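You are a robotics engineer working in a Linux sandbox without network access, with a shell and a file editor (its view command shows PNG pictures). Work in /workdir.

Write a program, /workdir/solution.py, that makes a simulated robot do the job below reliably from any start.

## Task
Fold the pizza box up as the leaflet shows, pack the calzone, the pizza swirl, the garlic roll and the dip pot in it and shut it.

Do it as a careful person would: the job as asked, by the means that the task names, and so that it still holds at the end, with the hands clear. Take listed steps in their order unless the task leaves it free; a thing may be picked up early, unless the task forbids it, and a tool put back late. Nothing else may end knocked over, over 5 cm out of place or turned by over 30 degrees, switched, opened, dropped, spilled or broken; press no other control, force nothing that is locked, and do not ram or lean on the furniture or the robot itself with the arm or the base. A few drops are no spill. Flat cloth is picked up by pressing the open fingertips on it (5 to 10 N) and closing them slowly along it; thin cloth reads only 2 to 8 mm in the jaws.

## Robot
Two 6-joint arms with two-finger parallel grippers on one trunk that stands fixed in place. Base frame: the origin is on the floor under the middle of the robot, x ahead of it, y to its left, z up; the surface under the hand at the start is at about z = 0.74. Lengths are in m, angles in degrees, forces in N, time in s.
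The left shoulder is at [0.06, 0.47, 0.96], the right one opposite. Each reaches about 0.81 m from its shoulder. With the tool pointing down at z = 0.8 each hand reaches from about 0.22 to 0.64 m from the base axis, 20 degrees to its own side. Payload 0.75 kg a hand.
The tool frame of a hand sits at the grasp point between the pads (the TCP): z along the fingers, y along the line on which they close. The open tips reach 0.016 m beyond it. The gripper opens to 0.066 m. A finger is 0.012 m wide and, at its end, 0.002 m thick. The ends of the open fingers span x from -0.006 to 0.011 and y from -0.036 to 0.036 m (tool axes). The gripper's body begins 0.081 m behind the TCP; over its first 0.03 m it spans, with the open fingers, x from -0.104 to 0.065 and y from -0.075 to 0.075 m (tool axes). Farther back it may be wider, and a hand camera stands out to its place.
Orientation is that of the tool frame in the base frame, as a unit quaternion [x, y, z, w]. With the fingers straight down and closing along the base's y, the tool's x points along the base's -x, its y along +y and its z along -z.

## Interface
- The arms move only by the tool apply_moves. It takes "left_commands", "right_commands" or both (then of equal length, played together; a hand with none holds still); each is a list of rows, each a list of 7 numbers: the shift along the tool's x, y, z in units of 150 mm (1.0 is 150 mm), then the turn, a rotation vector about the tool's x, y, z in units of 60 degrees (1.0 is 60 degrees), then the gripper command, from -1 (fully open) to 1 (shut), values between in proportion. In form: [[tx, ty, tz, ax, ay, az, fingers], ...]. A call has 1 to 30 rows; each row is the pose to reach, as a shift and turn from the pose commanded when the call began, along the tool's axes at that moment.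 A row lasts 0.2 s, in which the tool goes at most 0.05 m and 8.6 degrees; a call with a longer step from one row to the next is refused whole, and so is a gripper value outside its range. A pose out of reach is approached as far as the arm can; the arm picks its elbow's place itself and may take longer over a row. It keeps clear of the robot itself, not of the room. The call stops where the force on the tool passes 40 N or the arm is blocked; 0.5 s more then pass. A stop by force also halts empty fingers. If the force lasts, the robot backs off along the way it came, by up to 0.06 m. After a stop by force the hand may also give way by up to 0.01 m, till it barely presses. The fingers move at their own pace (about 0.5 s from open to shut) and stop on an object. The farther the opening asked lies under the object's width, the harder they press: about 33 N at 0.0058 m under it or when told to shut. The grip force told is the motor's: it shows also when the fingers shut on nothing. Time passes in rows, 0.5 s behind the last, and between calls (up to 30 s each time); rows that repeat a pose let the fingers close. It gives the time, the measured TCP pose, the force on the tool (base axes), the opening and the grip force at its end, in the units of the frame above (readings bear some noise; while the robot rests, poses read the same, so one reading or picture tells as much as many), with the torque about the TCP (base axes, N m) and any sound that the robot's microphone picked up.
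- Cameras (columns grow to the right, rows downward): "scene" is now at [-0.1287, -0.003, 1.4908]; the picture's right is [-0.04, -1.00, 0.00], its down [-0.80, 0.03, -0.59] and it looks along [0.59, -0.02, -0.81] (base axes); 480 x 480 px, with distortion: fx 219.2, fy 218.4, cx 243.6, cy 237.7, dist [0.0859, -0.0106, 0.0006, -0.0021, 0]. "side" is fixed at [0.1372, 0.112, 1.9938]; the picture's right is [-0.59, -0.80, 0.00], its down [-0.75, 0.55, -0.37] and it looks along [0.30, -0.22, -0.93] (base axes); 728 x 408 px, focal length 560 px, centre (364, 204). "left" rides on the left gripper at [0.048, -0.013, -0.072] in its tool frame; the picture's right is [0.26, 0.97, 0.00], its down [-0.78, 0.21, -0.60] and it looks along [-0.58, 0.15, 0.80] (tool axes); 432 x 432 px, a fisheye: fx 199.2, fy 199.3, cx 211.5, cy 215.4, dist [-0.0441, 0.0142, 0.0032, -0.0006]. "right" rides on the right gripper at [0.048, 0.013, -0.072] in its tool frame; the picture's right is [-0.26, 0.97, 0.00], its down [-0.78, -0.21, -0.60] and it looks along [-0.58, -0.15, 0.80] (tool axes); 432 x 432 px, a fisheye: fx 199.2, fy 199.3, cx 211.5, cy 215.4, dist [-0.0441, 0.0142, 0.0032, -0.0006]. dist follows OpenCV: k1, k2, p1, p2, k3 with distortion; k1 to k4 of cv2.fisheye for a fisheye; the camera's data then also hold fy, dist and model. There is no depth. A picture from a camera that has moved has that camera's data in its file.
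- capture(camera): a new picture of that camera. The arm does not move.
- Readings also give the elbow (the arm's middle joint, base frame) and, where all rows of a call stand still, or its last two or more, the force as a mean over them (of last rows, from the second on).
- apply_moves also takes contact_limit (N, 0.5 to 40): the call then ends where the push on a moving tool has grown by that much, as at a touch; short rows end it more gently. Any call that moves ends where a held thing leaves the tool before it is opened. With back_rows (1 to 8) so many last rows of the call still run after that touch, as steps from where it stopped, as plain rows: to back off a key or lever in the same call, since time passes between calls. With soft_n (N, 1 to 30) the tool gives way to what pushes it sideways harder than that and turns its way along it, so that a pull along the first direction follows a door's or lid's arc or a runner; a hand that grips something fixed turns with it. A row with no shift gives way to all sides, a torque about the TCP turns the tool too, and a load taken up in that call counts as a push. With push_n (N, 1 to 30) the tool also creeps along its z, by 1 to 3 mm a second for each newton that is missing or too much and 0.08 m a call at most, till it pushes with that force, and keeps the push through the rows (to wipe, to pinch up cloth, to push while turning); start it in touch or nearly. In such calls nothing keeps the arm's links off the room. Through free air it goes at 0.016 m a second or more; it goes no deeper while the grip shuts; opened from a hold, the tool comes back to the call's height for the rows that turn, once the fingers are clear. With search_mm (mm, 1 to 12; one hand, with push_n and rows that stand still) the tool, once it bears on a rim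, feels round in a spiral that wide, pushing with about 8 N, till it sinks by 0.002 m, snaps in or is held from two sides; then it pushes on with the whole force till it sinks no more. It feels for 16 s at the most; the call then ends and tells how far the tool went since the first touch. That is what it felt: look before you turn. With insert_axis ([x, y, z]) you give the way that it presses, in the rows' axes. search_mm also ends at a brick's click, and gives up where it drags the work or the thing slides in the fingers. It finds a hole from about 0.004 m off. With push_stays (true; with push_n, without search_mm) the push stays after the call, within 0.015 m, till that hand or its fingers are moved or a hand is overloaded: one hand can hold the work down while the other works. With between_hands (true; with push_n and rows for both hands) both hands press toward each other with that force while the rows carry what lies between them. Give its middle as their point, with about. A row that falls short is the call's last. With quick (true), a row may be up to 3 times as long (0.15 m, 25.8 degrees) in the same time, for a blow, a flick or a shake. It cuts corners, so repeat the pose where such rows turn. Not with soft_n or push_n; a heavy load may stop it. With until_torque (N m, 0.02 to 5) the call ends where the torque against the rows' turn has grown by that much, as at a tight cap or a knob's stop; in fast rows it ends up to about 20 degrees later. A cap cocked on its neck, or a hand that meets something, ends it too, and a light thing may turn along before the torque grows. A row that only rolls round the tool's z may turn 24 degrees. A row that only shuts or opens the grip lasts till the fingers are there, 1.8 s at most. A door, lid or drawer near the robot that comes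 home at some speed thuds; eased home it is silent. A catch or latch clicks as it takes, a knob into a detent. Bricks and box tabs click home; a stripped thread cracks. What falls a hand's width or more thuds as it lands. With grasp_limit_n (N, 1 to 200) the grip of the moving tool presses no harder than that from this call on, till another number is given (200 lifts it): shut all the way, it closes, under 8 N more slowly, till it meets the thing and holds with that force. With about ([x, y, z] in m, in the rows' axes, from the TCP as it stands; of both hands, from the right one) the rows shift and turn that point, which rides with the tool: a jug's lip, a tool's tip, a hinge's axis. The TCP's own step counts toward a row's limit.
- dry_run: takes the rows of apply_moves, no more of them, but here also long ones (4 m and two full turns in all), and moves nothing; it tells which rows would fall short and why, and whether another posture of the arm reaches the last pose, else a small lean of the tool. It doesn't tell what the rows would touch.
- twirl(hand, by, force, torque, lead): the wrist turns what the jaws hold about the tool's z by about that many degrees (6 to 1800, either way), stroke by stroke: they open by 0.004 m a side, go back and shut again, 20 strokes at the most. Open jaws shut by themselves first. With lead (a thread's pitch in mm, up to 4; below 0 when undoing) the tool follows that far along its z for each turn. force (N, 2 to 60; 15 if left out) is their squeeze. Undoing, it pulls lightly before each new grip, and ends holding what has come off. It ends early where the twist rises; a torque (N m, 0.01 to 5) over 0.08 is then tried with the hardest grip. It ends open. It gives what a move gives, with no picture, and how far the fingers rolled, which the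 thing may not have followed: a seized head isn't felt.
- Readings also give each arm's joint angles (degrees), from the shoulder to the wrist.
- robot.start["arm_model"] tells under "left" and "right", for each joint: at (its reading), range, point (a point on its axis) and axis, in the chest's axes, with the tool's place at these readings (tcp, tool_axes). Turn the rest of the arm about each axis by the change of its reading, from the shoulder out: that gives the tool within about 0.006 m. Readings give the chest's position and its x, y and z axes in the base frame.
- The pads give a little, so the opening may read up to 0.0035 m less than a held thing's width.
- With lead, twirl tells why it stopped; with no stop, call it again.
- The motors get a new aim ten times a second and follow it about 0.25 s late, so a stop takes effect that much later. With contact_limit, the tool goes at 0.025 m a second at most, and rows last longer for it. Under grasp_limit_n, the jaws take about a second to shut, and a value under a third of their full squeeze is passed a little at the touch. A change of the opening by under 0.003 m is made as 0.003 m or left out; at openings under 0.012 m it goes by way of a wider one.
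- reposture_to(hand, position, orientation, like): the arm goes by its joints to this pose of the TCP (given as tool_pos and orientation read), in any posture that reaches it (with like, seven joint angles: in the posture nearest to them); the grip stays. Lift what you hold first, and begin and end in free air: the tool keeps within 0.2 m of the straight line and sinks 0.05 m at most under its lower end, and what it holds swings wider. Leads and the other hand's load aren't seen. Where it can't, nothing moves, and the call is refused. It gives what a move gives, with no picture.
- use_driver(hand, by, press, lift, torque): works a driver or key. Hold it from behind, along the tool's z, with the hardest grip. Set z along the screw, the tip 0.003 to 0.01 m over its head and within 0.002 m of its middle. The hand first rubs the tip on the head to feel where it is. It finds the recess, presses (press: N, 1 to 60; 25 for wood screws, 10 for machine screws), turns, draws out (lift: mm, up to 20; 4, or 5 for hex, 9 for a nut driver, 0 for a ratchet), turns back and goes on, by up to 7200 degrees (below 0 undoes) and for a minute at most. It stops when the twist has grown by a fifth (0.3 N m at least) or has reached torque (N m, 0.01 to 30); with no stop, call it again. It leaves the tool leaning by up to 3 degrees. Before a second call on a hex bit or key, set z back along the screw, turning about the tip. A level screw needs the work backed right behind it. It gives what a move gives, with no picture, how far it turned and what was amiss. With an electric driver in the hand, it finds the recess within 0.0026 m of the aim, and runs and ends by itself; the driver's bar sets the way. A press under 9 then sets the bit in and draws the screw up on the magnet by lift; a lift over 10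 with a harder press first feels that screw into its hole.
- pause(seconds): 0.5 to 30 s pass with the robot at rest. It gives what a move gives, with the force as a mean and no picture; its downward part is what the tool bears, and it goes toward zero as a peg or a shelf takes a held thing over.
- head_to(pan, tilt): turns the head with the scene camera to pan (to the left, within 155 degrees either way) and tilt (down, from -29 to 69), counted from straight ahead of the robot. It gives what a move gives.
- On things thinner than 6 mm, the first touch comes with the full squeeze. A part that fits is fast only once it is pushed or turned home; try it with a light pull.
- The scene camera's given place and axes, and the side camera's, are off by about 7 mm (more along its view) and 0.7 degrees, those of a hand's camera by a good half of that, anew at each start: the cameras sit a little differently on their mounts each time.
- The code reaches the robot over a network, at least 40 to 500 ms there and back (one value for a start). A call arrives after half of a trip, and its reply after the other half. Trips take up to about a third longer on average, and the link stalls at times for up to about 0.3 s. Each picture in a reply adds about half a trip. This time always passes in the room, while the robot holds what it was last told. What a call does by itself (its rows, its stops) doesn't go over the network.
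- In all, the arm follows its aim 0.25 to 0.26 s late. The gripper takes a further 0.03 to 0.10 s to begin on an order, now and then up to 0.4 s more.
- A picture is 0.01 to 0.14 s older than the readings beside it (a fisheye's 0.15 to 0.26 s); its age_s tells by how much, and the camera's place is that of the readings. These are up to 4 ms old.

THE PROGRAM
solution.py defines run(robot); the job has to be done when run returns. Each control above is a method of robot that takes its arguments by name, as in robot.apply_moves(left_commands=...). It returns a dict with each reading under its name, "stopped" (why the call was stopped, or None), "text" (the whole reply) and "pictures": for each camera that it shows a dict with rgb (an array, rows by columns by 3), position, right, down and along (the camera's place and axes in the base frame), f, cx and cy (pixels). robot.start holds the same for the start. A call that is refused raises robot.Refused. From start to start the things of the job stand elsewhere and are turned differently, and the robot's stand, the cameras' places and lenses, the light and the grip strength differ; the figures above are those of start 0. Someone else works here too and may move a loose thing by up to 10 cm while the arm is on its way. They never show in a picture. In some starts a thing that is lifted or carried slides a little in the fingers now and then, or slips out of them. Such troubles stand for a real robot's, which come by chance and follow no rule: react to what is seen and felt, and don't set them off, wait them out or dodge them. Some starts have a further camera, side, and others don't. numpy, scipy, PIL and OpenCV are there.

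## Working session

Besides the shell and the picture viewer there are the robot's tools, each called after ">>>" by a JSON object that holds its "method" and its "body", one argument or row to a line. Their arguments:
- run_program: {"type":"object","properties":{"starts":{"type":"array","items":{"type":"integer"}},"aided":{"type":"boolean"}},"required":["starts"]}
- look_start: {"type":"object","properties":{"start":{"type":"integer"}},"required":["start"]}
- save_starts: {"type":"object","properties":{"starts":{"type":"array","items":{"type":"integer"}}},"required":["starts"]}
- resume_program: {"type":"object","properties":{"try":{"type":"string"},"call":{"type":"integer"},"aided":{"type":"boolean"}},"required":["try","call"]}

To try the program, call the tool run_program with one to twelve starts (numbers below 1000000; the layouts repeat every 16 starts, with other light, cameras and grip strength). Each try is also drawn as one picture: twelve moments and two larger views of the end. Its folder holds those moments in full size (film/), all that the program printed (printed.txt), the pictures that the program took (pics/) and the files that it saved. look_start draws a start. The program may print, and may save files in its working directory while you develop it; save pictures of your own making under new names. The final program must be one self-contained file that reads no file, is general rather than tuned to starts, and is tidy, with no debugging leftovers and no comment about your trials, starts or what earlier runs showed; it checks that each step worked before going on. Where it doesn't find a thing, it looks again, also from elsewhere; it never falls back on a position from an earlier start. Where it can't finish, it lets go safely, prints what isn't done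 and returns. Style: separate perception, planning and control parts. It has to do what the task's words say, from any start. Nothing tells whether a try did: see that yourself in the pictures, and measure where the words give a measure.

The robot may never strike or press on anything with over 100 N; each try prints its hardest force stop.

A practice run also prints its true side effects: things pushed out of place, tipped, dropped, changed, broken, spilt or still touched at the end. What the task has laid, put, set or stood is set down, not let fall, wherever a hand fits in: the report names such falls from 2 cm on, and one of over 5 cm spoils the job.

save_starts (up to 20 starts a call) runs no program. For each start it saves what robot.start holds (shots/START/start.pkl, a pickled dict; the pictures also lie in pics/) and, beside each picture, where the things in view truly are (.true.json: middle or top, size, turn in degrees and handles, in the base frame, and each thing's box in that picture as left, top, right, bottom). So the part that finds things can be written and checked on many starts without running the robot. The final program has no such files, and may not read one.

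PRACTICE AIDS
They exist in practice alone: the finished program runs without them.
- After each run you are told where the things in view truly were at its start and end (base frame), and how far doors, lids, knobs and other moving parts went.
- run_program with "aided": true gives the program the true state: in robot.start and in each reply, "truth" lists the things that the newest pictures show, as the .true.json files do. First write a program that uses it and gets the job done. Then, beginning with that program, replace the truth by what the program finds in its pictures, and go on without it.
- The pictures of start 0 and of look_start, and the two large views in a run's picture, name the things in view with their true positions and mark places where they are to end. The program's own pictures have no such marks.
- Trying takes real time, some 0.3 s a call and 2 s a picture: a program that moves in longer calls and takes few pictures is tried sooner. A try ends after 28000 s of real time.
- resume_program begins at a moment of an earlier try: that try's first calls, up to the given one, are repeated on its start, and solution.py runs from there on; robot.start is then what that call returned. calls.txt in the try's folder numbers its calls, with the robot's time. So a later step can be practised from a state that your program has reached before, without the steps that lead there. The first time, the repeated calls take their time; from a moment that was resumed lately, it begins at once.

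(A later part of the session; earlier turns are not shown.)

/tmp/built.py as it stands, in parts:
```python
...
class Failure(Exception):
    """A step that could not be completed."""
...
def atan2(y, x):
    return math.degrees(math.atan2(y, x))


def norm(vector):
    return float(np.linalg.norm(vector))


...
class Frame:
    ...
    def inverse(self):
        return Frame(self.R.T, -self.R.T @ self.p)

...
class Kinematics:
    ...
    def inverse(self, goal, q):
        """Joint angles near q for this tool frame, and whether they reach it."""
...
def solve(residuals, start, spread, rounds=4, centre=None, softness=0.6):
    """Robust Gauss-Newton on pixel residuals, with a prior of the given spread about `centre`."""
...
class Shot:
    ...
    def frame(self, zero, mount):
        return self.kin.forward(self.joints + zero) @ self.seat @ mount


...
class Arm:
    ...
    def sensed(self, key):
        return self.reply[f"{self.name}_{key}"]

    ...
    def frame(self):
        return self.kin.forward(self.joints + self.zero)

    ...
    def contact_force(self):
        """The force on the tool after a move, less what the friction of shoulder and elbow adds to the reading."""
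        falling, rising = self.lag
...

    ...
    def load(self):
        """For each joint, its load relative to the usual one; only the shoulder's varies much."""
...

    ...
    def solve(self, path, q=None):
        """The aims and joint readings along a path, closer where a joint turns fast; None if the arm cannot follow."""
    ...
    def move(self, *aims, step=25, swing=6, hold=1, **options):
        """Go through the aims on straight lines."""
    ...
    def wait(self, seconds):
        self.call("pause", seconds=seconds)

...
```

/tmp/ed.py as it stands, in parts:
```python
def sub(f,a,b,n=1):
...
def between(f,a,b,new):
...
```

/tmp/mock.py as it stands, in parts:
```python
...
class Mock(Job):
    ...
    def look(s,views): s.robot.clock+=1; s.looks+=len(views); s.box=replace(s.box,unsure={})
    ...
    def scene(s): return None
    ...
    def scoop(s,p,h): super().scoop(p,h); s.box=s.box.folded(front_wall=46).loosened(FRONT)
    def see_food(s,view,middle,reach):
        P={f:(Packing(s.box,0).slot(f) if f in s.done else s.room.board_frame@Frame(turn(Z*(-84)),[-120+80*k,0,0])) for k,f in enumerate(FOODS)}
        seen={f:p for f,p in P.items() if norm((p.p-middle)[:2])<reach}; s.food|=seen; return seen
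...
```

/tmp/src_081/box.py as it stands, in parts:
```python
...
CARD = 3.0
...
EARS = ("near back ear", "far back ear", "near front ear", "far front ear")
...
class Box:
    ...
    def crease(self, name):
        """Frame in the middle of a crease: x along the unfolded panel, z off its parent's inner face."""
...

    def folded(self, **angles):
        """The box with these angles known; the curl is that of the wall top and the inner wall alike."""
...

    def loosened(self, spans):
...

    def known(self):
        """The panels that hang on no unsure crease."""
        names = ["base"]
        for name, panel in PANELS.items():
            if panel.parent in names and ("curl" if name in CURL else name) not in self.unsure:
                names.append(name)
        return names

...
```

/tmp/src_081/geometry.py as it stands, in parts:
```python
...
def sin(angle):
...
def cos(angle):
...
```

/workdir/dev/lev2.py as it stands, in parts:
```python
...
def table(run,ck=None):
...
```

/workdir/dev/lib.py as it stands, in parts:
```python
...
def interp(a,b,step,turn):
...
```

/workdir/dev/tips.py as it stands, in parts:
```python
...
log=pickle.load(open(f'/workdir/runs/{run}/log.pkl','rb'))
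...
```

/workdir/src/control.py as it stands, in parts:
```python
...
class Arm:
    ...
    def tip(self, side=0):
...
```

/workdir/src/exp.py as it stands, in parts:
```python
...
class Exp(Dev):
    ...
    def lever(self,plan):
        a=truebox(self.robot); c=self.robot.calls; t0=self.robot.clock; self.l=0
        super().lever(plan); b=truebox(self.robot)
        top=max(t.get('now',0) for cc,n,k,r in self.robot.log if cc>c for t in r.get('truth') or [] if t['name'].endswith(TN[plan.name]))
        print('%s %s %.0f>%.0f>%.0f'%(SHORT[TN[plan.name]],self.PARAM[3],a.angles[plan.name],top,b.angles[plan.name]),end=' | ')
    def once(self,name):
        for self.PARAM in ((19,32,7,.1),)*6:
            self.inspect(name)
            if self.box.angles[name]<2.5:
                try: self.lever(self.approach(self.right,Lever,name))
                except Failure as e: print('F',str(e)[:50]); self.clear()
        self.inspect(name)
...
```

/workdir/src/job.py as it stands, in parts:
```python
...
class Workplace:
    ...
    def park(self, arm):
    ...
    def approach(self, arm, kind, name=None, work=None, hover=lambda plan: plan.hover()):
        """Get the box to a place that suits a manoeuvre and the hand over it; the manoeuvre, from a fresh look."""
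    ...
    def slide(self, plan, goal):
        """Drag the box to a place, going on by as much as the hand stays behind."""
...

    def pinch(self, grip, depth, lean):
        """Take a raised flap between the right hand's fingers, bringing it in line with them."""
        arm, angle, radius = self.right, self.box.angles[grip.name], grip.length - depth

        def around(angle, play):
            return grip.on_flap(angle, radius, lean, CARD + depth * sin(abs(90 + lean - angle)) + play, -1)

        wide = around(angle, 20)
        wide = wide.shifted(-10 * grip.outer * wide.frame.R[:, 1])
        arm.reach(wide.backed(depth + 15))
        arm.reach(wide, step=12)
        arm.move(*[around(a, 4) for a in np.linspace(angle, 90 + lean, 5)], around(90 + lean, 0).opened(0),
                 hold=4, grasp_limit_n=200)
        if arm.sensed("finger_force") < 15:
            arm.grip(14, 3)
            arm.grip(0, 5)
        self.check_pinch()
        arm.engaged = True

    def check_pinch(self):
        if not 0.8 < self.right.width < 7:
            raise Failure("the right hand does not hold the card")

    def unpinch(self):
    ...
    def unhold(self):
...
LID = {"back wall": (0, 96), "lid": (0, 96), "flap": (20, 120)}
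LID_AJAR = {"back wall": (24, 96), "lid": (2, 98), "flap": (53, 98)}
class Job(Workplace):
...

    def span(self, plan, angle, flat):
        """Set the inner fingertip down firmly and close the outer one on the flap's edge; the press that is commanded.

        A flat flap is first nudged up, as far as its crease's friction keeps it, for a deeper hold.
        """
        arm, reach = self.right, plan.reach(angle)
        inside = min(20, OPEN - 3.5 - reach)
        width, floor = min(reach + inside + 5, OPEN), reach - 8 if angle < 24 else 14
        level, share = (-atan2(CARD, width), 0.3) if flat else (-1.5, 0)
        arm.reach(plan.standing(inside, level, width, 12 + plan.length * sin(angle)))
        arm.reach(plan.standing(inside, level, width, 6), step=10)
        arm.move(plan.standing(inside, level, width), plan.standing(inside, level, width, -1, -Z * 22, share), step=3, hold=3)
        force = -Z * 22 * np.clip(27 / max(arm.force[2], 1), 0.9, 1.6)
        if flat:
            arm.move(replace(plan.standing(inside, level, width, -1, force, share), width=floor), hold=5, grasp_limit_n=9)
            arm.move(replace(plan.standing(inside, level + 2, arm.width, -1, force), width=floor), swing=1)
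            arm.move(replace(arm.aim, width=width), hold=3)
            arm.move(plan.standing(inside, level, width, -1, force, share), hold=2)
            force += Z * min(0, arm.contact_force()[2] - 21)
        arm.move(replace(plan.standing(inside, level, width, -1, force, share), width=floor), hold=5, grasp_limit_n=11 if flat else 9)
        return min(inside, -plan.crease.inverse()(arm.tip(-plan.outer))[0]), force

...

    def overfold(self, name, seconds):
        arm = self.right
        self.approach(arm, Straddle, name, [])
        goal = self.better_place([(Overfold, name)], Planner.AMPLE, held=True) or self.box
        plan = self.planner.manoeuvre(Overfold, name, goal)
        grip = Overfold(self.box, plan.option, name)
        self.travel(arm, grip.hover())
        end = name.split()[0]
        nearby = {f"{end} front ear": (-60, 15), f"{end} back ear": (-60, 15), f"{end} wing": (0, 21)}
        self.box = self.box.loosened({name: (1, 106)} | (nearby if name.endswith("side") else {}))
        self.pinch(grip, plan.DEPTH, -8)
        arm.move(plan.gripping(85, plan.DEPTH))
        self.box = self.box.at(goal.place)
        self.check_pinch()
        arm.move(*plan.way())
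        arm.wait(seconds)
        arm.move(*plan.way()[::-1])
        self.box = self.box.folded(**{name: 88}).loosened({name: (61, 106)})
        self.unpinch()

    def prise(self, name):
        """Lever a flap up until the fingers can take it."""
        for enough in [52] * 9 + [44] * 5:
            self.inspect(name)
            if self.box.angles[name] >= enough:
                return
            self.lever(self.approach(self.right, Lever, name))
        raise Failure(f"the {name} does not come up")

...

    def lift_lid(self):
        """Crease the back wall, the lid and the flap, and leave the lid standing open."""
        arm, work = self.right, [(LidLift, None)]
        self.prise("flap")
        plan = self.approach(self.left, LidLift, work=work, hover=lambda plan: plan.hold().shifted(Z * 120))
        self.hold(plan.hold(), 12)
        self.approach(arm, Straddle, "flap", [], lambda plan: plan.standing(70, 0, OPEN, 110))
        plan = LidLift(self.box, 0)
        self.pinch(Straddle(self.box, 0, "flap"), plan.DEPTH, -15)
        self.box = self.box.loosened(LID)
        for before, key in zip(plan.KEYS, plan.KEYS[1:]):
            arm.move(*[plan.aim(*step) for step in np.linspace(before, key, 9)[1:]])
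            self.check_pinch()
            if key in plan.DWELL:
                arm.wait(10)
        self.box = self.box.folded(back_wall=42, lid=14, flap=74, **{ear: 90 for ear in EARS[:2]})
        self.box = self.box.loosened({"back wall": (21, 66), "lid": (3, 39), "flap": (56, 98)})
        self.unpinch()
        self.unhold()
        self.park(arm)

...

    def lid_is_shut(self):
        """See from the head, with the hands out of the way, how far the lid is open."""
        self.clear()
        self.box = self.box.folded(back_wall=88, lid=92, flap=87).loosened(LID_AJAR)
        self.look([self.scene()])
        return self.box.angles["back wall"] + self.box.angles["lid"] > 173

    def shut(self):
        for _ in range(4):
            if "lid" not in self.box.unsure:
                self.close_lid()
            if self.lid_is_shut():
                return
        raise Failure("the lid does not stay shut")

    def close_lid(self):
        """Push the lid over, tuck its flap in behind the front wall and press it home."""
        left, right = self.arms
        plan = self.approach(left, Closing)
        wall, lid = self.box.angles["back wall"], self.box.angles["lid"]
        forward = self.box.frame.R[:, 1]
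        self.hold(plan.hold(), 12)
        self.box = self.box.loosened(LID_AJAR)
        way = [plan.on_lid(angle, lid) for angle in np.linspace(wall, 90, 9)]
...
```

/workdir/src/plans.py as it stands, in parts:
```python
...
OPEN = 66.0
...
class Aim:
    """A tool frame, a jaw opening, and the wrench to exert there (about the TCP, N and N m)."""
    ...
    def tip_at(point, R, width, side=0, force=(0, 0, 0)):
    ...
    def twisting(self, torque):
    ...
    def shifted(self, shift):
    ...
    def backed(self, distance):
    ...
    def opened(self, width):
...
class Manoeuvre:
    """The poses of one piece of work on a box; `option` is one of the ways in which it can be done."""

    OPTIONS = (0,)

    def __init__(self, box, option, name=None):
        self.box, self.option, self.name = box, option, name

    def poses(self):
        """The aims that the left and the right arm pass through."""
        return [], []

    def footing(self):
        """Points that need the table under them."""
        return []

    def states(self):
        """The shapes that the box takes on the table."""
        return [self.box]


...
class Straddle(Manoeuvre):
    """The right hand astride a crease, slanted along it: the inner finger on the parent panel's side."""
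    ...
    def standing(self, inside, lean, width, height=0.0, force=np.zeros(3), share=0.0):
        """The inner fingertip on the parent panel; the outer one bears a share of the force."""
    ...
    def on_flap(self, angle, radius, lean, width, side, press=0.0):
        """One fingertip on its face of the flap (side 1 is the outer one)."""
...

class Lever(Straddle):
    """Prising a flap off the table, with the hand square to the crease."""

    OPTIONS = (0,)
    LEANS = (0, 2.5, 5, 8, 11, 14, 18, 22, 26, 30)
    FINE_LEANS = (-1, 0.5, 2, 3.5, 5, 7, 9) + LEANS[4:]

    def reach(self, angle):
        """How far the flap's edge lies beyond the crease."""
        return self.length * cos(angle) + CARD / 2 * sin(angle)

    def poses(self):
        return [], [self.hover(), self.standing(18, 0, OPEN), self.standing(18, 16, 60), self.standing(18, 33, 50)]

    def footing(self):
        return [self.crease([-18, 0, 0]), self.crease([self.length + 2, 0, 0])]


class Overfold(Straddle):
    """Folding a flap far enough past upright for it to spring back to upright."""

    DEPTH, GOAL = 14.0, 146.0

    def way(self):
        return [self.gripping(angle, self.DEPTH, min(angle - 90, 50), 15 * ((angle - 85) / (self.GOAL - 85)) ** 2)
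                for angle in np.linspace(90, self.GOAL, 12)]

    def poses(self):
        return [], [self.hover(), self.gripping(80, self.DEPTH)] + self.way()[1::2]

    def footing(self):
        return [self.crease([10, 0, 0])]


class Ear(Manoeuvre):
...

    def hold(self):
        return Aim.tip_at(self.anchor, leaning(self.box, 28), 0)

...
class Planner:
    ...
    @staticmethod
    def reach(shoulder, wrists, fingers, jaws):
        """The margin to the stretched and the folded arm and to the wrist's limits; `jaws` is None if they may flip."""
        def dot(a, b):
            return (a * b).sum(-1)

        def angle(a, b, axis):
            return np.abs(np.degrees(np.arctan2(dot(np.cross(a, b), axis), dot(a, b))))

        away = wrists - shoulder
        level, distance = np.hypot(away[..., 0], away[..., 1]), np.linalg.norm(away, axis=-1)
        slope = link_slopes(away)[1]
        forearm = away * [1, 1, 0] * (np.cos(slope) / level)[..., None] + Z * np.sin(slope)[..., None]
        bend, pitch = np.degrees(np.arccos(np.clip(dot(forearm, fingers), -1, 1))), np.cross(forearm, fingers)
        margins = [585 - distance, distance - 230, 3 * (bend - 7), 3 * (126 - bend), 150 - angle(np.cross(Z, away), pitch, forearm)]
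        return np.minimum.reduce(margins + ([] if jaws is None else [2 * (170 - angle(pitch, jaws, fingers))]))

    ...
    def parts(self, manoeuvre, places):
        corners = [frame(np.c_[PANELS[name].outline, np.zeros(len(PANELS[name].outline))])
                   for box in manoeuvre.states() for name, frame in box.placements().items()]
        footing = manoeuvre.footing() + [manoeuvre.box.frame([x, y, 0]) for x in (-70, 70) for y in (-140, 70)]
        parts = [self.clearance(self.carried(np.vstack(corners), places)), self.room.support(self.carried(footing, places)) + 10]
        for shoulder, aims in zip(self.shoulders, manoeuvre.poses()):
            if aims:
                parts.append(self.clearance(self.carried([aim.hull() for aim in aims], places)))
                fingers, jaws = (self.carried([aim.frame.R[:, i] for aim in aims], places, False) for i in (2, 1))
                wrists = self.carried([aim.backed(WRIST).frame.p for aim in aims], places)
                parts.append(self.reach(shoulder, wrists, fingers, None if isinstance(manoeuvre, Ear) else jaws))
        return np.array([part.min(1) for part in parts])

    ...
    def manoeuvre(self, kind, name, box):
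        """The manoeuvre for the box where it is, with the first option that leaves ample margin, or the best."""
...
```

```bash
cd /workdir; cat dev/lev2.py | head -30; python dev/lev2.py 083_start58 9 2>&1 | cut -c1-150; python dev/lev2.py 083_start59 13 | cut -c1-150; python dev/lev2.py 083_start49 6 | cut -c1-150
```

```text
import sys,re; sys.path.insert(0,'/workdir/dev')
from lev import *
NAMES={'fS':'far side','nS':'near side','fW':'far wing','nW':'near wing','FL':'flap'}
def strokes(run):
    for l in open(f'/workdir/runs/{run}/detail.txt'):
        m=re.match(r'(\d+) t\d+ lever from (\d+) (\w+) (\S+) d (.*)',l)
        if m: yield int(m[2]),int(m[1]),NAMES[m[3]],m[4],m[5]
def table(run,ck=None):
    job=job_of(ck or run); arm=job.right; log=pickle.load(open(f'/workdir/runs/{run}/log.pkl','rb')); s=S(); s.truth={}; s.log=[]
    ST=list(strokes(run)); out={st:[] for st in ST}; prev=None
    for c,n,k,r in log:
        for t in r.get('truth') or []: s.truth[t['name'].replace('pizza box ','')]=t
        s.log=[(c,n,k,r)]
        for st in ST:
            if st[0]<c<=st[1] and n!='capture':
                name=st[2]; arm.reply=r; box=truebox(s); cr=box.crease(name); o=1 if name.startswith('near') else -1
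                tip=arm.tip(-o); rad=unit((arm.frame(-WRIST*Z)-arm.shoulder)*[1,1,0]); B=np.c_[rad,np.cross(Z,rad),Z]; z=cr.R.T@arm.frame.R[:,2]; q=arm.joints
                tool,J=arm.kin.jacobian(q+arm.zero); tau=J.T@np.r_[arm.sensed('ft_force'),arm.sensed('torque')]
                row=dict(c=c,i=cr.inverse()(tip),lean=atan2(z[0],-z[2]),w=arm.width,g=arm.sensed('finger_force'),F=B.T@arm.force,a=box.angles[name],tip=tip,q=q,tau=tau,dirn=atan2(*(B.T@cr.R[:,0])[1::-1]),B=B,o=cr.inverse()(arm.tip(o)))
                row['slide']=B.T@(tip-prev['tip']) if prev else np.zeros(3); row['dq']=q-prev['q'] if prev else 0*q; prev=row
                if row['i'][2]<4: out[st].append(row)
    return out
def show(st,rows):
    print(st,'dir %.0f'%rows[0]['dirn'] if rows else '')
    for r in rows: print('  %d in %.0f,%.1f l%.0f w%.1f/%.0f'%(r['c'],r['i'][0],r['i'][2]+1.5,r['lean'],r['w'],r['g']),'F %3.0f %3.0f %3.0f'%tuple(r['F']),'slide %3.0f %3.0f'%tuple(r['slide'][:2]),'dq %4.1f %4.1f'%tuple(r['dq'][1:3]),'a%.0f'%r['a'])
if __name__=='__main__':
    T=table(sys.argv[1],os.environ.get('CK'))
    for i,(st,rows) in enumerate(T.items()):
        if str(i) in sys.argv[2:]: show(st,rows)
(360, 377, 'far side', '23>52>25', '-8 0 0') dir -18
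  367 in -20,1.5 l-2 w66.0/0 F -10  -0  24 slide  -0   0 dq  1.1 -0.2 a23
  368 in -20,1.8 l-2 w60.6/8 F  -9   0  29 slide   1  -0 dq  0.0 -0.0 a23
  369 in -21,2.0 l-0 w60.0/8 F   5  -2  12 slide  -0   0 dq -1.2  2.1 a26
  370 in -21,2.2 l2 w59.4/8 F   8  -1  11 slide   0  -0 dq -1.2  2.0 a30
  371 in -20,2.3 l4 w58.9/7 F   9  -3  11 slide  -1   1 dq -1.2  2.3 a33
  372 in -20,2.1 l7 w58.2/8 F   9  -1  15 slide  -0  -0 dq -1.3  2.6 a38
  373 in -21,2.5 l10 w57.3/8 F  12  -1  16 slide  -1  -0 dq -1.3  2.6 a42
  374 in -20,2.2 l13 w56.6/8 F  10  -2  13 slide  -0   0 dq -0.9  2.2 a46
  375 in -20,2.4 l17 w55.2/8 F   6   0  18 slide  -0  -0 dq -1.2  3.2 a52
(794, 811, 'far wing', '25>56>27', '0 1 -0') dir -27
  801 in -19,1.6 l-1 w62.6/3 F  -9  -1  22 slide   3  -0 dq  1.1 -0.3 a25
  802 in -18,1.5 l-2 w54.5/8 F  -9  -0  27 slide   2  -0 dq  0.1 -0.1 a25
  803 in -19,2.1 l0 w53.8/7 F   9  -1  10 slide  -0   0 dq -1.2  2.0 a28
  804 in -19,2.0 l3 w53.3/6 F   8  -2  14 slide   0  -0 dq -1.2  2.1 a32
  805 in -19,1.9 l5 w52.6/8 F  10  -2  12 slide  -0   0 dq -0.9  1.7 a36
  806 in -19,2.1 l7 w51.8/7 F  11  -3  12 slide  -0   1 dq -1.0  2.0 a40
  807 in -20,2.1 l11 w50.8/8 F  12  -2  14 slide  -0   0 dq -1.1  2.5 a45
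  808 in -20,2.2 l13 w49.9/8 F   9  -3  14 slide  -0  -0 dq -0.9  2.3 a50
  809 in -19,2.4 l17 w48.2/8 F   6  -2  20 slide   0  -0 dq -0.8  2.6 a56
  810 in -20,4.4 l18 w60.1/0 F  -0   1  -5 slide  -4  -1 dq -0.7  0.1 a27
(283, 304, 'near side', '31>118>68', '1 1 -0') dir 126
  290 in -17,2.1 l-1 w65.5/1 F  -4  -2  19 slide   2  -0 dq  1.0 -0.2 a31
  291 in -17,2.1 l-1 w59.3/9 F  -0  -3  24 slide  -0   1 dq  0.0 -0.1 a31
  292 in -17,2.2 l0 w58.0/4 F  -5   2  23 slide  -0  -0 dq  0.2 -0.7 a35
  293 in -17,2.0 l2 w55.9/7 F  -7   2  27 slide   0  -0 dq  0.5 -1.3 a41
  294 in -17,2.2 l5 w52.5/5 F  -8   3  27 slide   0  -0 dq  0.7 -1.5 a48
  295 in -17,2.1 l7 w48.1/5 F  -6   2  26 slide  -0   0 dq  0.9 -1.9 a57
  296 in -17,2.1 l9 w33.8/4 F  -5   1  24 slide   0  -0 dq  1.2 -2.0 a78
  297 in -17,2.3 l11 w22.1/5 F  -6   2  27 slide  -0  -0 dq  1.1 -1.9 a94
  298 in -17,2.1 l13 w20.0/8 F -11   2  30 slide  -0   0 dq  1.5 -2.4 a103
  299 in -17,2.3 l18 w19.5/6 F -12   2  29 slide   0  -0 dq  1.7 -2.7 a107
  300 in -17,2.5 l22 w19.0/4 F  -9   1  24 slide   0   0 dq  2.1 -3.1 a111
  301 in -17,2.4 l25 w17.4/8 F  -7   2  23 slide  -0  -0 dq  2.1 -2.9 a118
  302 in -17,2.3 l25 w17.4/7 F  -7   2  23 slide   0  -0 dq  0.0 -0.0 a118
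```

```bash
cd /workdir; grep -h "STOP" runs/083_start*/detail.txt | cut -c1-30 | tr '\n' ';'; echo; python dev/tips.py 083_start58 1 631 640 right "far side"; python dev/tips.py 083_start57 8 686 693 right "far wing";  python dev/tips.py 083_start51 2 343 351 right "near side"; sed -n '/^3[2-4][0-9] /p' runs/083_start51/detail.txt | cut -c1-120; python - <<'EOF'
import pickle,numpy as np
for run,cs in(('083_start58',(637,638,639)),('083_start57',(690,691,692))):
    for c,n,k,r in pickle.load(open(f'/workdir/runs/{run}/log.pkl','rb')):
        if c in cs: print(c,len(k.get('right_commands',[])),r['right_joint angles'],r['right_tool_pos'],r['right_ft_force'],(r['stopped'] or '')[:90])
EOF
```

```text
329 STOP stopped in row 6 (rig;687 STOP stopped in row 3 (lef;688 STOP stopped in row 1 (lef;689 STOP stopped in row 1 (lef;1173 STOP stopped in row 1 (le;700 STOP stopped in row 2 (rig;727 STOP stopped in row 2 (rig;235 STOP stopped in row 1 (rig;263 STOP stopped in row 1 (rig;581 STOP stopped in row 3 (lef;692 STOP stopped in row 11 (ri;506 STOP stopped in row 4 (rig;639 STOP stopped in row 12 (ri;1065 STOP stopped in row 2 (ri;1087 STOP stopped in row 5 (ri;
631 [ 8.  3. 58.] [38.  3. 53.] z [-14. -35. -93.] F [ 2.  1. -4.] w30/0 ang 54
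632 [ 5. -6. 31.] [35. -6. 27.] z [-13. -35. -93.] F [1. 2. 3.] w30/0 ang 54
633 [ 4. -5. 30.] [33. -5. 25.] z [-14. -34. -93.] F [-4. -1.  2.] w30/0 ang 54
634 [ 4. -7. 30.] [34. -7. 26.] z [-14. -35. -93.] F [-2. -1. -6.] w30/0 ang 54
635 [ 8. -6. 35.] [12. -6. 35.] z [-12. -34. -93.] F [ 9.  3. -2.] w4/7 ang 73
636 [11. -8. 36.] [25. -8. 34.] z [-12. -34. -93.] F [-0. -0.  0.] w14/0 ang 57
637 [19. -8. 36.] [23. -8. 35.] z [-13. -34. -93.] F [1. 0. 2.] w4/28 ang 58
638 [16. -8. 37.] [20. -8. 37.] z [ -8. -34. -94.] F [7. 4. 1.] w4/28 ang 63
639 [ 9. -7. 41.] [12. -7. 45.] z [ 73. -38. -58.] F [-1. -1.  3.] w6/0 ang 66
640 [ 4. -7. 33.] [16. -9. 50.] z [ 73. -38. -58.] F [-1. -1. -1.] w21/0 ang 54
686 [ 2.  1. 23.] [32.  1. 19.] z [-14. -17. -97.] F [ 4.  4. -1.] w30/0 ang 53
687 [ 3. -1. 23.] [33. -1. 19.] z [-14. -17. -98.] F [-2. -2. -3.] w30/0 ang 53
688 [ 8.  0. 28.] [12.  0. 27.] z [-13. -17. -98.] F [ 9.  5. -3.] w4/9 ang 74
689 [10.  1. 27.] [24.  1. 25.] z [-12. -17. -98.] F [ 8.  5. -4.] w14/0 ang 55
690 [13.  1. 30.] [16.  1. 30.] z [-13. -17. -98.] F [3. 2. 0.] w3/33 ang 65
691 [12.  1. 30.] [15.  1. 30.] z [ -8. -17. -98.] F [6. 3. 2.] w3/33 ang 68
692 [-7.  2. 32.] [-4.  2. 35.] z [ 69. -15. -71.] F [-4. -3.  2.] w5/33 ang 100
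693 [-10.   2.  25.] [ 5.  2. 40.] z [ 68. -14. -72.] F [-2. -1. -0.] w21/0 ang 55
344 [52.  4. 99.] [-14.   6.  99.] z [   0.    1. -100.] F [ 6. 10.  0.] w66/0 ang 20
345 [35.  1. 58.] [10.  2. 62.] z [-14.   0. -99.] F [-1. -1.  4.] w26/0 ang 20
346 [34.  4. 57.] [ 8.  5. 61.] z [-14.   2. -99.] F [5. 9. 2.] w26/0 ang 20
347 [32.  0. 59.] [ 7.  1. 62.] z [-14.   1. -99.] F [4. 8. 1.] w26/0 ang 20
348 [30.  1. 29.] [ 4.  1. 33.] z [-14.   0. -99.] F [-1. -3.  4.] w26/0 ang 20
349 [30.  3. 28.] [ 4.  4. 32.] z [-13.   1. -99.] F [6. 8. 3.] w26/0 ang 20
350 [29.  1. 30.] [ 3.  1. 34.] z [-14.   1. -99.] F [ 1. -1. -6.] w26/0 ang 20
351 [ 9.  2. 33.] [ 9.  2. 33.] z [-13.   2. -99.] F [5. 9. 2.] w0/25 ang 20
320 t584 look 1 at [ 409.  -188.   -25.6] moved [ 3.6  1.9 -0.2] err [-3.3 -1.   0.4] 
329 STOP stopped in row 6 (right hand): the held thing left the tool; the commanded pose is now the measured one
340 t652 look 2 at [ 481. -209.  -18.] moved [ 75.3 -20.    7.2] err [-4.6 -1.8 -0. ] nFE 1(+6) nBE 1(+1) nW 1(+10) nS 2
343 t658 look 1 at [ 481.  -209.   -17.8] moved [4.6 1.8 0.2] err [-2.8 -2.3 -1.5] 
637 6 [32.7, 32.9, 0.0, 99.4, -15.8, 63.3, -57.5] [0.411, -0.3026, 0.7902] [2.7, 1.2, 1.2] 
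638 2 [33.4, 31.1, 0.0, 102.2, -17.3, 60.5, -54.9] [0.4073, -0.3028, 0.7923] [6.6, 4.6, 0.9] 
639 13 [52.1, 27.9, 0.0, 136.3, -96.0, 50.6, 57.0] [0.3808, -0.3074, 0.7912] [-0.7, -1.2, 3.3] stopped in row 12 (right hand): the force on the tool passed its limit at 40 N (the readin
690 6 [18.3, 32.0, 0.0, 100.2, -6.3, 60.0, -50.4] [0.4367, -0.3657, 0.7871] [-0.8, 0.1, 0.8] 
691 2 [19.2, 30.6, 0.0, 102.5, -8.4, 56.9, -48.0] [0.4363, -0.3647, 0.7879] [6.7, 1.3, 2.3] 
692 13 [40.0, 25.1, 0.0, 133.2, -89.7, 41.6, 54.3] [0.4113, -0.3486, 0.7889] [-4.6, -1.2, 2.4] stopped in row 11 (right hand): the force on the tool passed its limit at 42 N (the readin
```

```bash
cd /workdir; grep "^340 " runs/083_start51/detail.txt | cut -c60-220; python dev/tips.py 083_start51 2 323 333 right "near side"; python - <<'EOF'
import pickle,glob,numpy as np
out=[]
for f in sorted(glob.glob('/workdir/runs/083_*/log.pkl')):
    L=pickle.load(open(f,'rb')); s=[]
    for i,(c,n,k,r) in enumerate(L):
        R=k.get('right_commands')
        if R and k.get('grasp_limit_n')==200 and R[-1][6]==1:
            W=[round(33*(1-x[6])) for x in R]
            s.append('%.0f/%.0f'%(1000*r['right_grip_width'],r['right_finger_force'])+('(%d %s)'%(c,W) if r['right_finger_force']<15 else ''))
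    print(f[-12:-8],' '.join(s))
EOF
```

```text
 7.2] err [-4.6 -1.8 -0. ] nFE 1(+6) nBE 1(+1) nW 1(+10) nS 20(+49) BAD
323 [44.  6. 54.] [15.  5. 58.] z [-13.   1. -99.] F [ 0.  0. -5.] w30/0 ang 46
324 [42.  2. 56.] [13.  2. 60.] z [-14.  -1. -99.] F [-1. -3. -5.] w30/0 ang 46
325 [40.  2. 26.] [10.  2. 30.] z [-14.  -0. -99.] F [ 1. -1.  3.] w30/0 ang 46
326 [39.  4. 26.] [10.  3. 30.] z [-14.   0. -99.] F [ -1. -10.  -5.] w30/0 ang 46
327 [28.  5. 35.] [25.  5. 35.] z [-14.   0. -99.] F [ 2.  3. -2.] w3/32 ang 52
328 [29.  5. 35.] [26.  5. 35.] z [  -8.    0. -100.] F [3. 8. 5.] w3/32 ang 53
329 [39.  6. 28.] [39.  6. 28.] z [ 42.   1. -91.] F [-1. -3. -0.] w0/25 ang 38
330 [56.  8.  4.] [53.  8.  0.] z [ 72.  -2. -69.] F [11.  6. 12.] w5/0 ang 6
332 [79. -8. 34.] [79. -8. 34.] z [  -0.   -0. -100.] F [-5. -9. -5.] w0/25 ang 20
333 [91. -9. 34.] [67. -6. 34.] z [  -0.   -0. -100.] F [-4. -9. -5.] w24/0 ang 20
rt49 2/32 2/32 2/33 2/32 2/32 2/32 2/32 2/32 2/32 2/32 2/32 2/32 2/32 2/32 2/32 2/32
rt51 3/32 2/32 2/32 3/32 0/25 2/32 2/32 2/32 2/32 2/32 2/32 2/32 2/32 2/32 2/32 2/32 2/32 2/32 2/32 2/32 2/32 9/0(1173 [10, 9, 8, 8, 7, 0, 0, 0, 0, 0]) 4/32
rt52 2/33 2/33 2/33 2/33 2/33 2/33 2/33 2/33 2/33 2/32 2/33 2/33 2/33 2/33 2/33 2/33 2/33 2/33 2/33 2/33
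rt54 2/23 2/23 2/23 2/23 2/23 2/23 2/23 2/23 2/24 2/23 2/23 2/23 2/23 2/23 2/23 2/22 2/24 2/23
rt55 2/29 2/29 2/29 2/29 2/28 2/30 2/29 2/29 2/29 2/29 2/29 2/29 2/28 2/29 2/29 2/29
rt57 2/33 2/33 2/33 2/33 2/33 2/32 2/33 2/33 2/33 2/34 2/33 2/33 4/9(688 [13, 12, 10, 9, 7, 0, 0, 0, 0, 0]) 3/33 2/33 2/33 2/33 2/33 2/33
rt58 4/7(635 [13, 12, 10, 9, 7, 0, 0, 0, 0, 0])
rt59 3/28 2/28 4/28 2/27 2/28 2/28 2/28 2/28 2/28 2/28 2/29 2/28 2/28 2/28 3/28 2/28 2/29 2/28 2/28
```

```bash
cd /workdir; cp -r src /tmp/src_083; cat > /tmp/e8.py <<'EOF'
exec(open('/tmp/ed.py').read())
between('plans.py','class Lever(Straddle):','    def footing(self):\n        return [self.crease([-18','''class Lever(Straddle):
    """Levering a raised flap farther up, with this grip, press on the pivot and push along the panel."""

    BEND = 15
    LEANS = (0, 2.5, 5, 8, 11, 14, 18, 22, 26, 30)
    GRIP, PRESS, PUSH = 9.0, 20.0, 4.0

    def reach(self, angle):
        """How far the flap's edge lies beyond the crease."""
        return self.length * cos(angle) + CARD / 2 * sin(angle)

    def poses(self):
        return [], [self.hover(), *[self.standing(18, lean, OPEN - lean / 2) for lean in (0, 14, 22, 30)]]

''')
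sub('plans.py','class Overfold(Straddle):','''class Prise(Lever):
    """Levering a flat flap off the table, which needs a firm hand that is square to the crease."""

    OPTIONS = (0,)
    LEANS = (-1, 0.5, 2, 3.5, 5, 7, 9) + Lever.LEANS[4:]
    GRIP, PRESS, PUSH = 19.0, 32.0, 7.0

    def poses(self):
        return [], super().poses()[1][:-1]


class Overfold(Straddle):''')
sub('plans.py','''    """The poses of one piece of work on a box; `option` is one of the ways in which it can be done."""

    OPTIONS = (0,)
''','''    """The poses of one piece of work on a box; `option` is one of the ways in which it can be done.

    The wrist has to stay bent by `BEND`, since the force readings are wild where it is straight.
    """

    OPTIONS, BEND = (0,), 7
''')
sub('plans.py','def reach(shoulder, wrists, fingers, jaws):','def reach(shoulder, wrists, fingers, jaws, least=Manoeuvre.BEND):')
sub('plans.py','3 * (bend - 7)','3 * (bend - least)')
sub('plans.py','None if isinstance(manoeuvre, Ear) else jaws))','None if isinstance(manoeuvre, Ear) else jaws, manoeuvre.BEND))')
between('job.py','    def span(self, plan','    def overfold(self','''    def span(self, plan, angle):
        """Set the inner fingertip down firmly and close the outer one on the flap's edge; the pivot's place and the press.

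        A flat flap is first nudged up, as far as its crease's friction keeps it, for a deeper hold.
        """
        arm, reach, flat = self.right, plan.reach(angle), isinstance(plan, Prise)
        inside = min(20, OPEN - 3.5 - reach)
        width, floor = min(reach + inside + 5, OPEN), reach - 8 if angle < 24 else 14
        level, share = (-atan2(CARD, width), 0.3) if flat else (-1.5, 0)
        arm.reach(plan.standing(inside, level, width, 12 + plan.length * sin(angle)))
        arm.reach(plan.standing(inside, level, width, 6), step=10)
        arm.move(plan.standing(inside, level, width), plan.standing(inside, level, width, -1, -Z * 22, share), step=3, hold=3)
        force = -Z * 22 * np.clip(27 / max(arm.force[2], 1), 0.9, 1.6)
        if flat:
            arm.move(replace(plan.standing(inside, level, width, -1, force, share), width=floor), hold=5, grasp_limit_n=9)
            arm.move(replace(plan.standing(inside, level + 2, arm.width, -1, force), width=floor), swing=1)
            arm.move(replace(arm.aim, width=width), hold=3)
            arm.move(plan.standing(inside, level, width, -1, force, share), hold=2)
            force += Z * min(0, arm.contact_force()[2] - 21)
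        arm.move(replace(plan.standing(inside, level, width, -1, force, share), width=floor), hold=5, grasp_limit_n=min(plan.GRIP, 11))
        return min(inside, -plan.crease.inverse()(arm.tip(-plan.outer))[0]), force

    def lever(self, plan):
        """With the inner fingertip as the pivot, draw the flap's edge up on the outer one.

        The grip eases off as the hand leans, so that the pivot does not slide. An upright hand gives way to any twist.
        """
        arm, angle = self.right, self.box.angles[plan.name]
        self.box = self.box.loosened({plan.name: (0, min(angle + 54, 100))})
        inside, force = self.span(plan, angle)
        width, floor, push, twist = arm.width, arm.aim.width, plan.crease.R[:, 0] * plan.PUSH, 0.0
        force -= push / 2
        with suppress(Failure):
            for lean in plan.LEANS:
                grip = min(plan.GRIP, float(np.interp(lean, [-1, 2, 5, 13, 18, 24, 30], [11, 16, 19, 19, 14, 8, 7])))
                stance = plan.standing(inside, lean, width, -1, force).twisting(twist)
                arm.move(replace(stance, width=floor), swing=2, hold=0, grasp_limit_n=grip)
                excess = arm.contact_force() - push - Z * np.interp(lean, [11, 30], [plan.PRESS, 16])
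                force += np.clip([0.4 * excess[0], 0.4 * excess[1], max(excess[2], norm(arm.force) - 33)], -8, 8)
                twist += 0.7 * (arm.sensed("torque") @ arm.frame.R[:, 2]) * (plan.option == 0)
                inside, width = inside - (width - arm.width) / 2, arm.width
                if width < floor + 1 or arm.sensed("finger_force") < 2 or abs(arm.wanted[4]) < plan.BEND + 2:
                    break
            else:
                arm.wait(3)
        clear, width = min(inside + 4, OPEN - 3 - plan.length), min(OPEN, max(width + 12, 40))
        with suppress(Failure):
            arm.move(plan.standing(inside, lean, arm.width, 0.5), plan.standing(clear, lean, width, 2), hold=2)
        way = [plan.standing(clear, lean, width, 10), plan.standing(clear, lean / 2, width, 22 + plan.length)]
        arm.move(*way if arm.solve(way) else [arm.aim.backed(30 + plan.length)], hold=0)

''')
sub('job.py','''            self.lever(self.approach(self.right, Lever, name))''','''            self.lever(self.approach(self.right, Prise if self.box.angles[name] < 12 else Lever, name))''')
between('job.py','    def pinch(self, grip','    def check_pinch','''    def pinch(self, grip, depth, lean):
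        """Take a raised flap between the right hand's fingers, whose squeeze brings it in line with them."""
        arm, before, angle = self.right, self.box, self.box.angles[grip.name]

        def around(angle, inner=0.0, outer=0.0):
            width = CARD + depth * sin(abs(90 + lean - angle)) + inner + outer
            aim = grip.on_flap(angle, grip.length - depth, lean, width, -1)
            return aim.shifted(-inner * grip.outer * aim.frame.R[:, 1])

        wide, shut = around(angle, 10, 10 + 0.4 * max(0, 90 - angle)), around(angle).opened(0)
        self.box = before.loosened({grip.name: (1, 106)})
        arm.reach(wide.backed(depth + 15))
        arm.reach(wide, step=12)
        arm.move(around(angle, 5, 5), shut, shut, shut, around(90 + lean).opened(0), step=5, hold=2, grasp_limit_n=200)
        if arm.sensed("finger_force") < 15:
            arm.grip(14, 3)
            arm.grip(0, 5)
        self.check_pinch()
        self.box, arm.engaged = before, True

''')
between('job.py','    def lift_lid(self):','    def see_food','''    def see_lid(self):
        """See from the head, with the hands out of the way, how far the lid is raised."""
        self.clear()
        self.look([self.scene()])
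        return self.box.angles["back wall"] + self.box.angles["lid"]

    def lift_lid(self):
        """Crease the back wall, the lid and the flap, and leave the lid standing open."""
        arm, work = self.right, [(LidLift, None)]
        raised = self.see_lid() if "lid" in self.box.unsure else self.box.angles["back wall"] + self.box.angles["lid"]
        if raised < 12:
            self.prise("flap")
        plan = self.approach(self.left, LidLift, work=work, hover=lambda plan: plan.hold().shifted(Z * 120))
        self.hold(plan.hold(), 12)
        plan = self.approach(arm, LidLift, work=[])
        self.pinch(Straddle(self.box, 0, "flap"), plan.DEPTH, max(self.box.angles["flap"] - 90, -15 - raised) if raised >= 12 else -15)
        self.box = self.box.loosened(LID)
        keys = plan.KEYS if raised < 12 else [(*plan.start(),)] + plan.KEYS[1:]
        for before, key in zip(keys, keys[1:]):
            arm.move(*[plan.aim(*step) for step in np.linspace(before, key, 9)[1:]])
            self.check_pinch()
            if key in plan.DWELL:
                arm.wait(10)
        self.box = self.box.folded(back_wall=42, lid=14, flap=74, **{ear: 90 for ear in EARS[:2]})
        self.box = self.box.loosened({"back wall": (21, 66), "lid": (3, 39), "flap": (56, 98)})
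        self.unpinch()
        self.unhold()
        self.park(arm)

''')
between('job.py','''        plan = self.approach(arm, LidLift, work=[])''','''        for before, key in zip(keys''','''        plan = self.approach(arm, LidLift, work=[])
        keys = [plan.start()] + plan.KEYS[1:]
        self.pinch(Straddle(self.box, 0, "flap"), plan.DEPTH, keys[0][2] - 90)
        self.box = self.box.loosened(LID)
''')
sub('job.py','''        raised = self.see_lid() if "lid" in self.box.unsure else self.box.angles["back wall"] + self.box.angles["lid"]
        if raised < 12:
''','''        if "lid" in self.box.unsure:
            self.see_lid()
        if self.box.angles["back wall"] + self.box.angles["lid"] < 12:
''')
sub('job.py','''        self.look([self.scene()])
        return self.box.angles["back wall"] + self.box.angles["lid"]

''','''        self.look([self.scene()])

''')
between('job.py','    def lid_is_shut(self):','    def close_lid','''    def shut(self):
        for _ in range(4):
            if "lid" not in self.box.unsure:
                self.close_lid()
            self.clear()
            self.box = self.box.folded(back_wall=88, lid=92, flap=87).loosened(LID_AJAR)
            self.look([self.scene()])
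            if self.box.raised() > 173:
                return
        raise Failure("the lid does not stay shut")

''')
between('job.py','    def see_lid(self):','    def lift_lid','')
sub('job.py','''            self.see_lid()
        if self.box.angles["back wall"] + self.box.angles["lid"] < 12:''','''            self.look([self.scene()])
        if self.box.raised() < 12:''')
sub('box.py','''    def known(self):''','''    def raised(self):
        """How far the lid has turned from lying open on the table."""
        return self.angles["back wall"] + self.angles["lid"]

    def known(self):''')
sub('plans.py','''    def hold(self):
        return Aim.tip_at(self.box.frame([-30, 20, CARD])''','''    def start(self):
        """The angles at which the flap is taken: it is pinched more upright than it stands where the table is near."""
        angles = self.box.angles
        return angles["back wall"], angles["lid"], max(angles["flap"], 75 - self.box.raised())

    def hover(self):
        """Upright over the lid's end."""
        flat = Straddle(self.box.folded(back_wall=0, lid=0), 0, "flap")
        return flat.standing(70, 0, OPEN, 110).shifted(self.box.crease("flap").p - flat.crease.p)

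    def hold(self):
        return Aim.tip_at(self.box.frame([-30, 20, CARD])''')
EOF
python /tmp/e8.py; sed -n '/def lift_lid/,/def see_food/p' src/job.py; sed -i 's/self.approach(self.right,Lever,name)/self.approach(self.right,Prise,name)/; s/self.PARAM\[3\],//; s/%s %s %.0f>/%s %.0f>/' src/exp.py
(OMP_NUM_THREADS=1 python /tmp/mock.py 0 1 2 3 4 5 6 7 > /tmp/mk0.txt 2>&1 &  OMP_NUM_THREADS=1 python /tmp/mock.py 8 9 10 11 12 13 14 15 > /tmp/mk1.txt 2>&1; wait); cat /tmp/mk0.txt /tmp/mk1.txt | cut -c1-200 | uniq | head -40
```

```text
    def lift_lid(self):
        """Crease the back wall, the lid and the flap, and leave the lid standing open."""
        arm, work = self.right, [(LidLift, None)]
        if "lid" in self.box.unsure:
            self.look([self.scene()])
        if self.box.raised() < 12:
            self.prise("flap")
        plan = self.approach(self.left, LidLift, work=work, hover=lambda plan: plan.hold().shifted(Z * 120))
        self.hold(plan.hold(), 12)
        plan = self.approach(arm, LidLift, work=[])
        keys = [plan.start()] + plan.KEYS[1:]
        self.pinch(Straddle(self.box, 0, "flap"), plan.DEPTH, keys[0][2] - 90)
        self.box = self.box.loosened(LID)
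        for before, key in zip(keys, keys[1:]):
            arm.move(*[plan.aim(*step) for step in np.linspace(before, key, 9)[1:]])
            self.check_pinch()
            if key in plan.DWELL:
                arm.wait(10)
        self.box = self.box.folded(back_wall=42, lid=14, flap=74, **{ear: 90 for ear in EARS[:2]})
        self.box = self.box.loosened({"back wall": (21, 66), "lid": (3, 39), "flap": (56, 98)})
        self.unpinch()
        self.unhold()
        self.park(arm)

    def see_food(self, view, middle, reach):
0 calls 797 sim 1774 looks 97 moves Pr Ea Ea Se Pr Le Pr Li Pa Cl  cpu 23
1 calls 741 sim 1659 looks 93 moves Pr Ea Pr Pr Li Pa  cpu 15
2 calls 743 sim 1669 looks 93 moves Ea Ea Pr Pr Li Pa  cpu 16
3 calls 761 sim 1693 looks 95 moves Pr Ea Ea Ha Pr Pr Li Pa  cpu 19
4 calls 770 sim 1708 looks 95 moves Pr Ea Ea Ha Pr Pr Li Pa  cpu 16
5 calls 756 sim 1681 looks 94 moves Ea Pr Le Pr Pr Li Pa  cpu 17
6 calls 748 sim 1670 looks 93 moves Ea Ea Ha Pr Li Pa  cpu 16
7 calls 747 sim 1663 looks 93 moves Ea Pr Le Pr Li Pa  cpu 16
8 calls 761 sim 1706 looks 94 moves Pr Ea Ha Pr Pr Li Pa  cpu 21
9 calls 754 sim 1686 looks 94 moves Ea Ea Pr Le Pr Li Pa  cpu 17
10 calls 805 sim 1787 looks 98 moves Pr Pr Ea Ea Ha Pr Pr Pr Li Pa Cl  cpu 29
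11 calls 768 sim 1714 looks 95 moves Pr Pr Ea Ha Pr Le Pr Pa  cpu 21
12 calls 730 sim 1638 looks 93 moves Ea Ea Ha Pr Li Pa  cpu 19
13 calls 771 sim 1715 looks 95 moves Pr Ea Ea Ha Pr Pr Li Pa  cpu 21
14 calls 745 sim 1672 looks 93 moves Ea Ea Ha Pr Li Pa  cpu 16
15 calls 788 sim 1744 looks 96 moves Pr Ea Ea Ha Ha Pr Pr Li Pa  cpu 26
```

```bash
cd /workdir; ls; wc -l src/*.py; cat solution.py | head -20; cat dev/build.py
```

```text
dev
pics
runs
shots
solution.py
src
src_old
src_v1
start0
    13 src/aided.py
   117 src/box.py
    79 src/calib.py
   242 src/control.py
    64 src/devjob.py
    22 src/exp.py
    38 src/exp2.py
    37 src/exp3.py
   116 src/food.py
   140 src/geometry.py
    39 src/harness.py
   686 src/job.py
   585 src/plans.py
   108 src/room.py
   307 src/vision.py
  2593 total
import sys; sys.path.insert(0,'/workdir/src')
from devjob import *
def run(robot): drive(robot)
import re,sys
parts=[]
for n in 'geometry box vision calib room food plans control job'.split():
    s=open(f'/workdir/src/{n}.py').read()
    s=re.sub(r'^from (geometry|box|vision|calib|room|food|plans|control) import \*\n+','',s,flags=re.M)
    parts.append(s.strip('\n'))
out=sys.argv[1] if len(sys.argv)>1 else '/workdir/solution.py'
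open(out,'w').write('\n\n\n'.join(parts)+'\n'); print(out,sum(p.count('\n') for p in parts),'lines')
```

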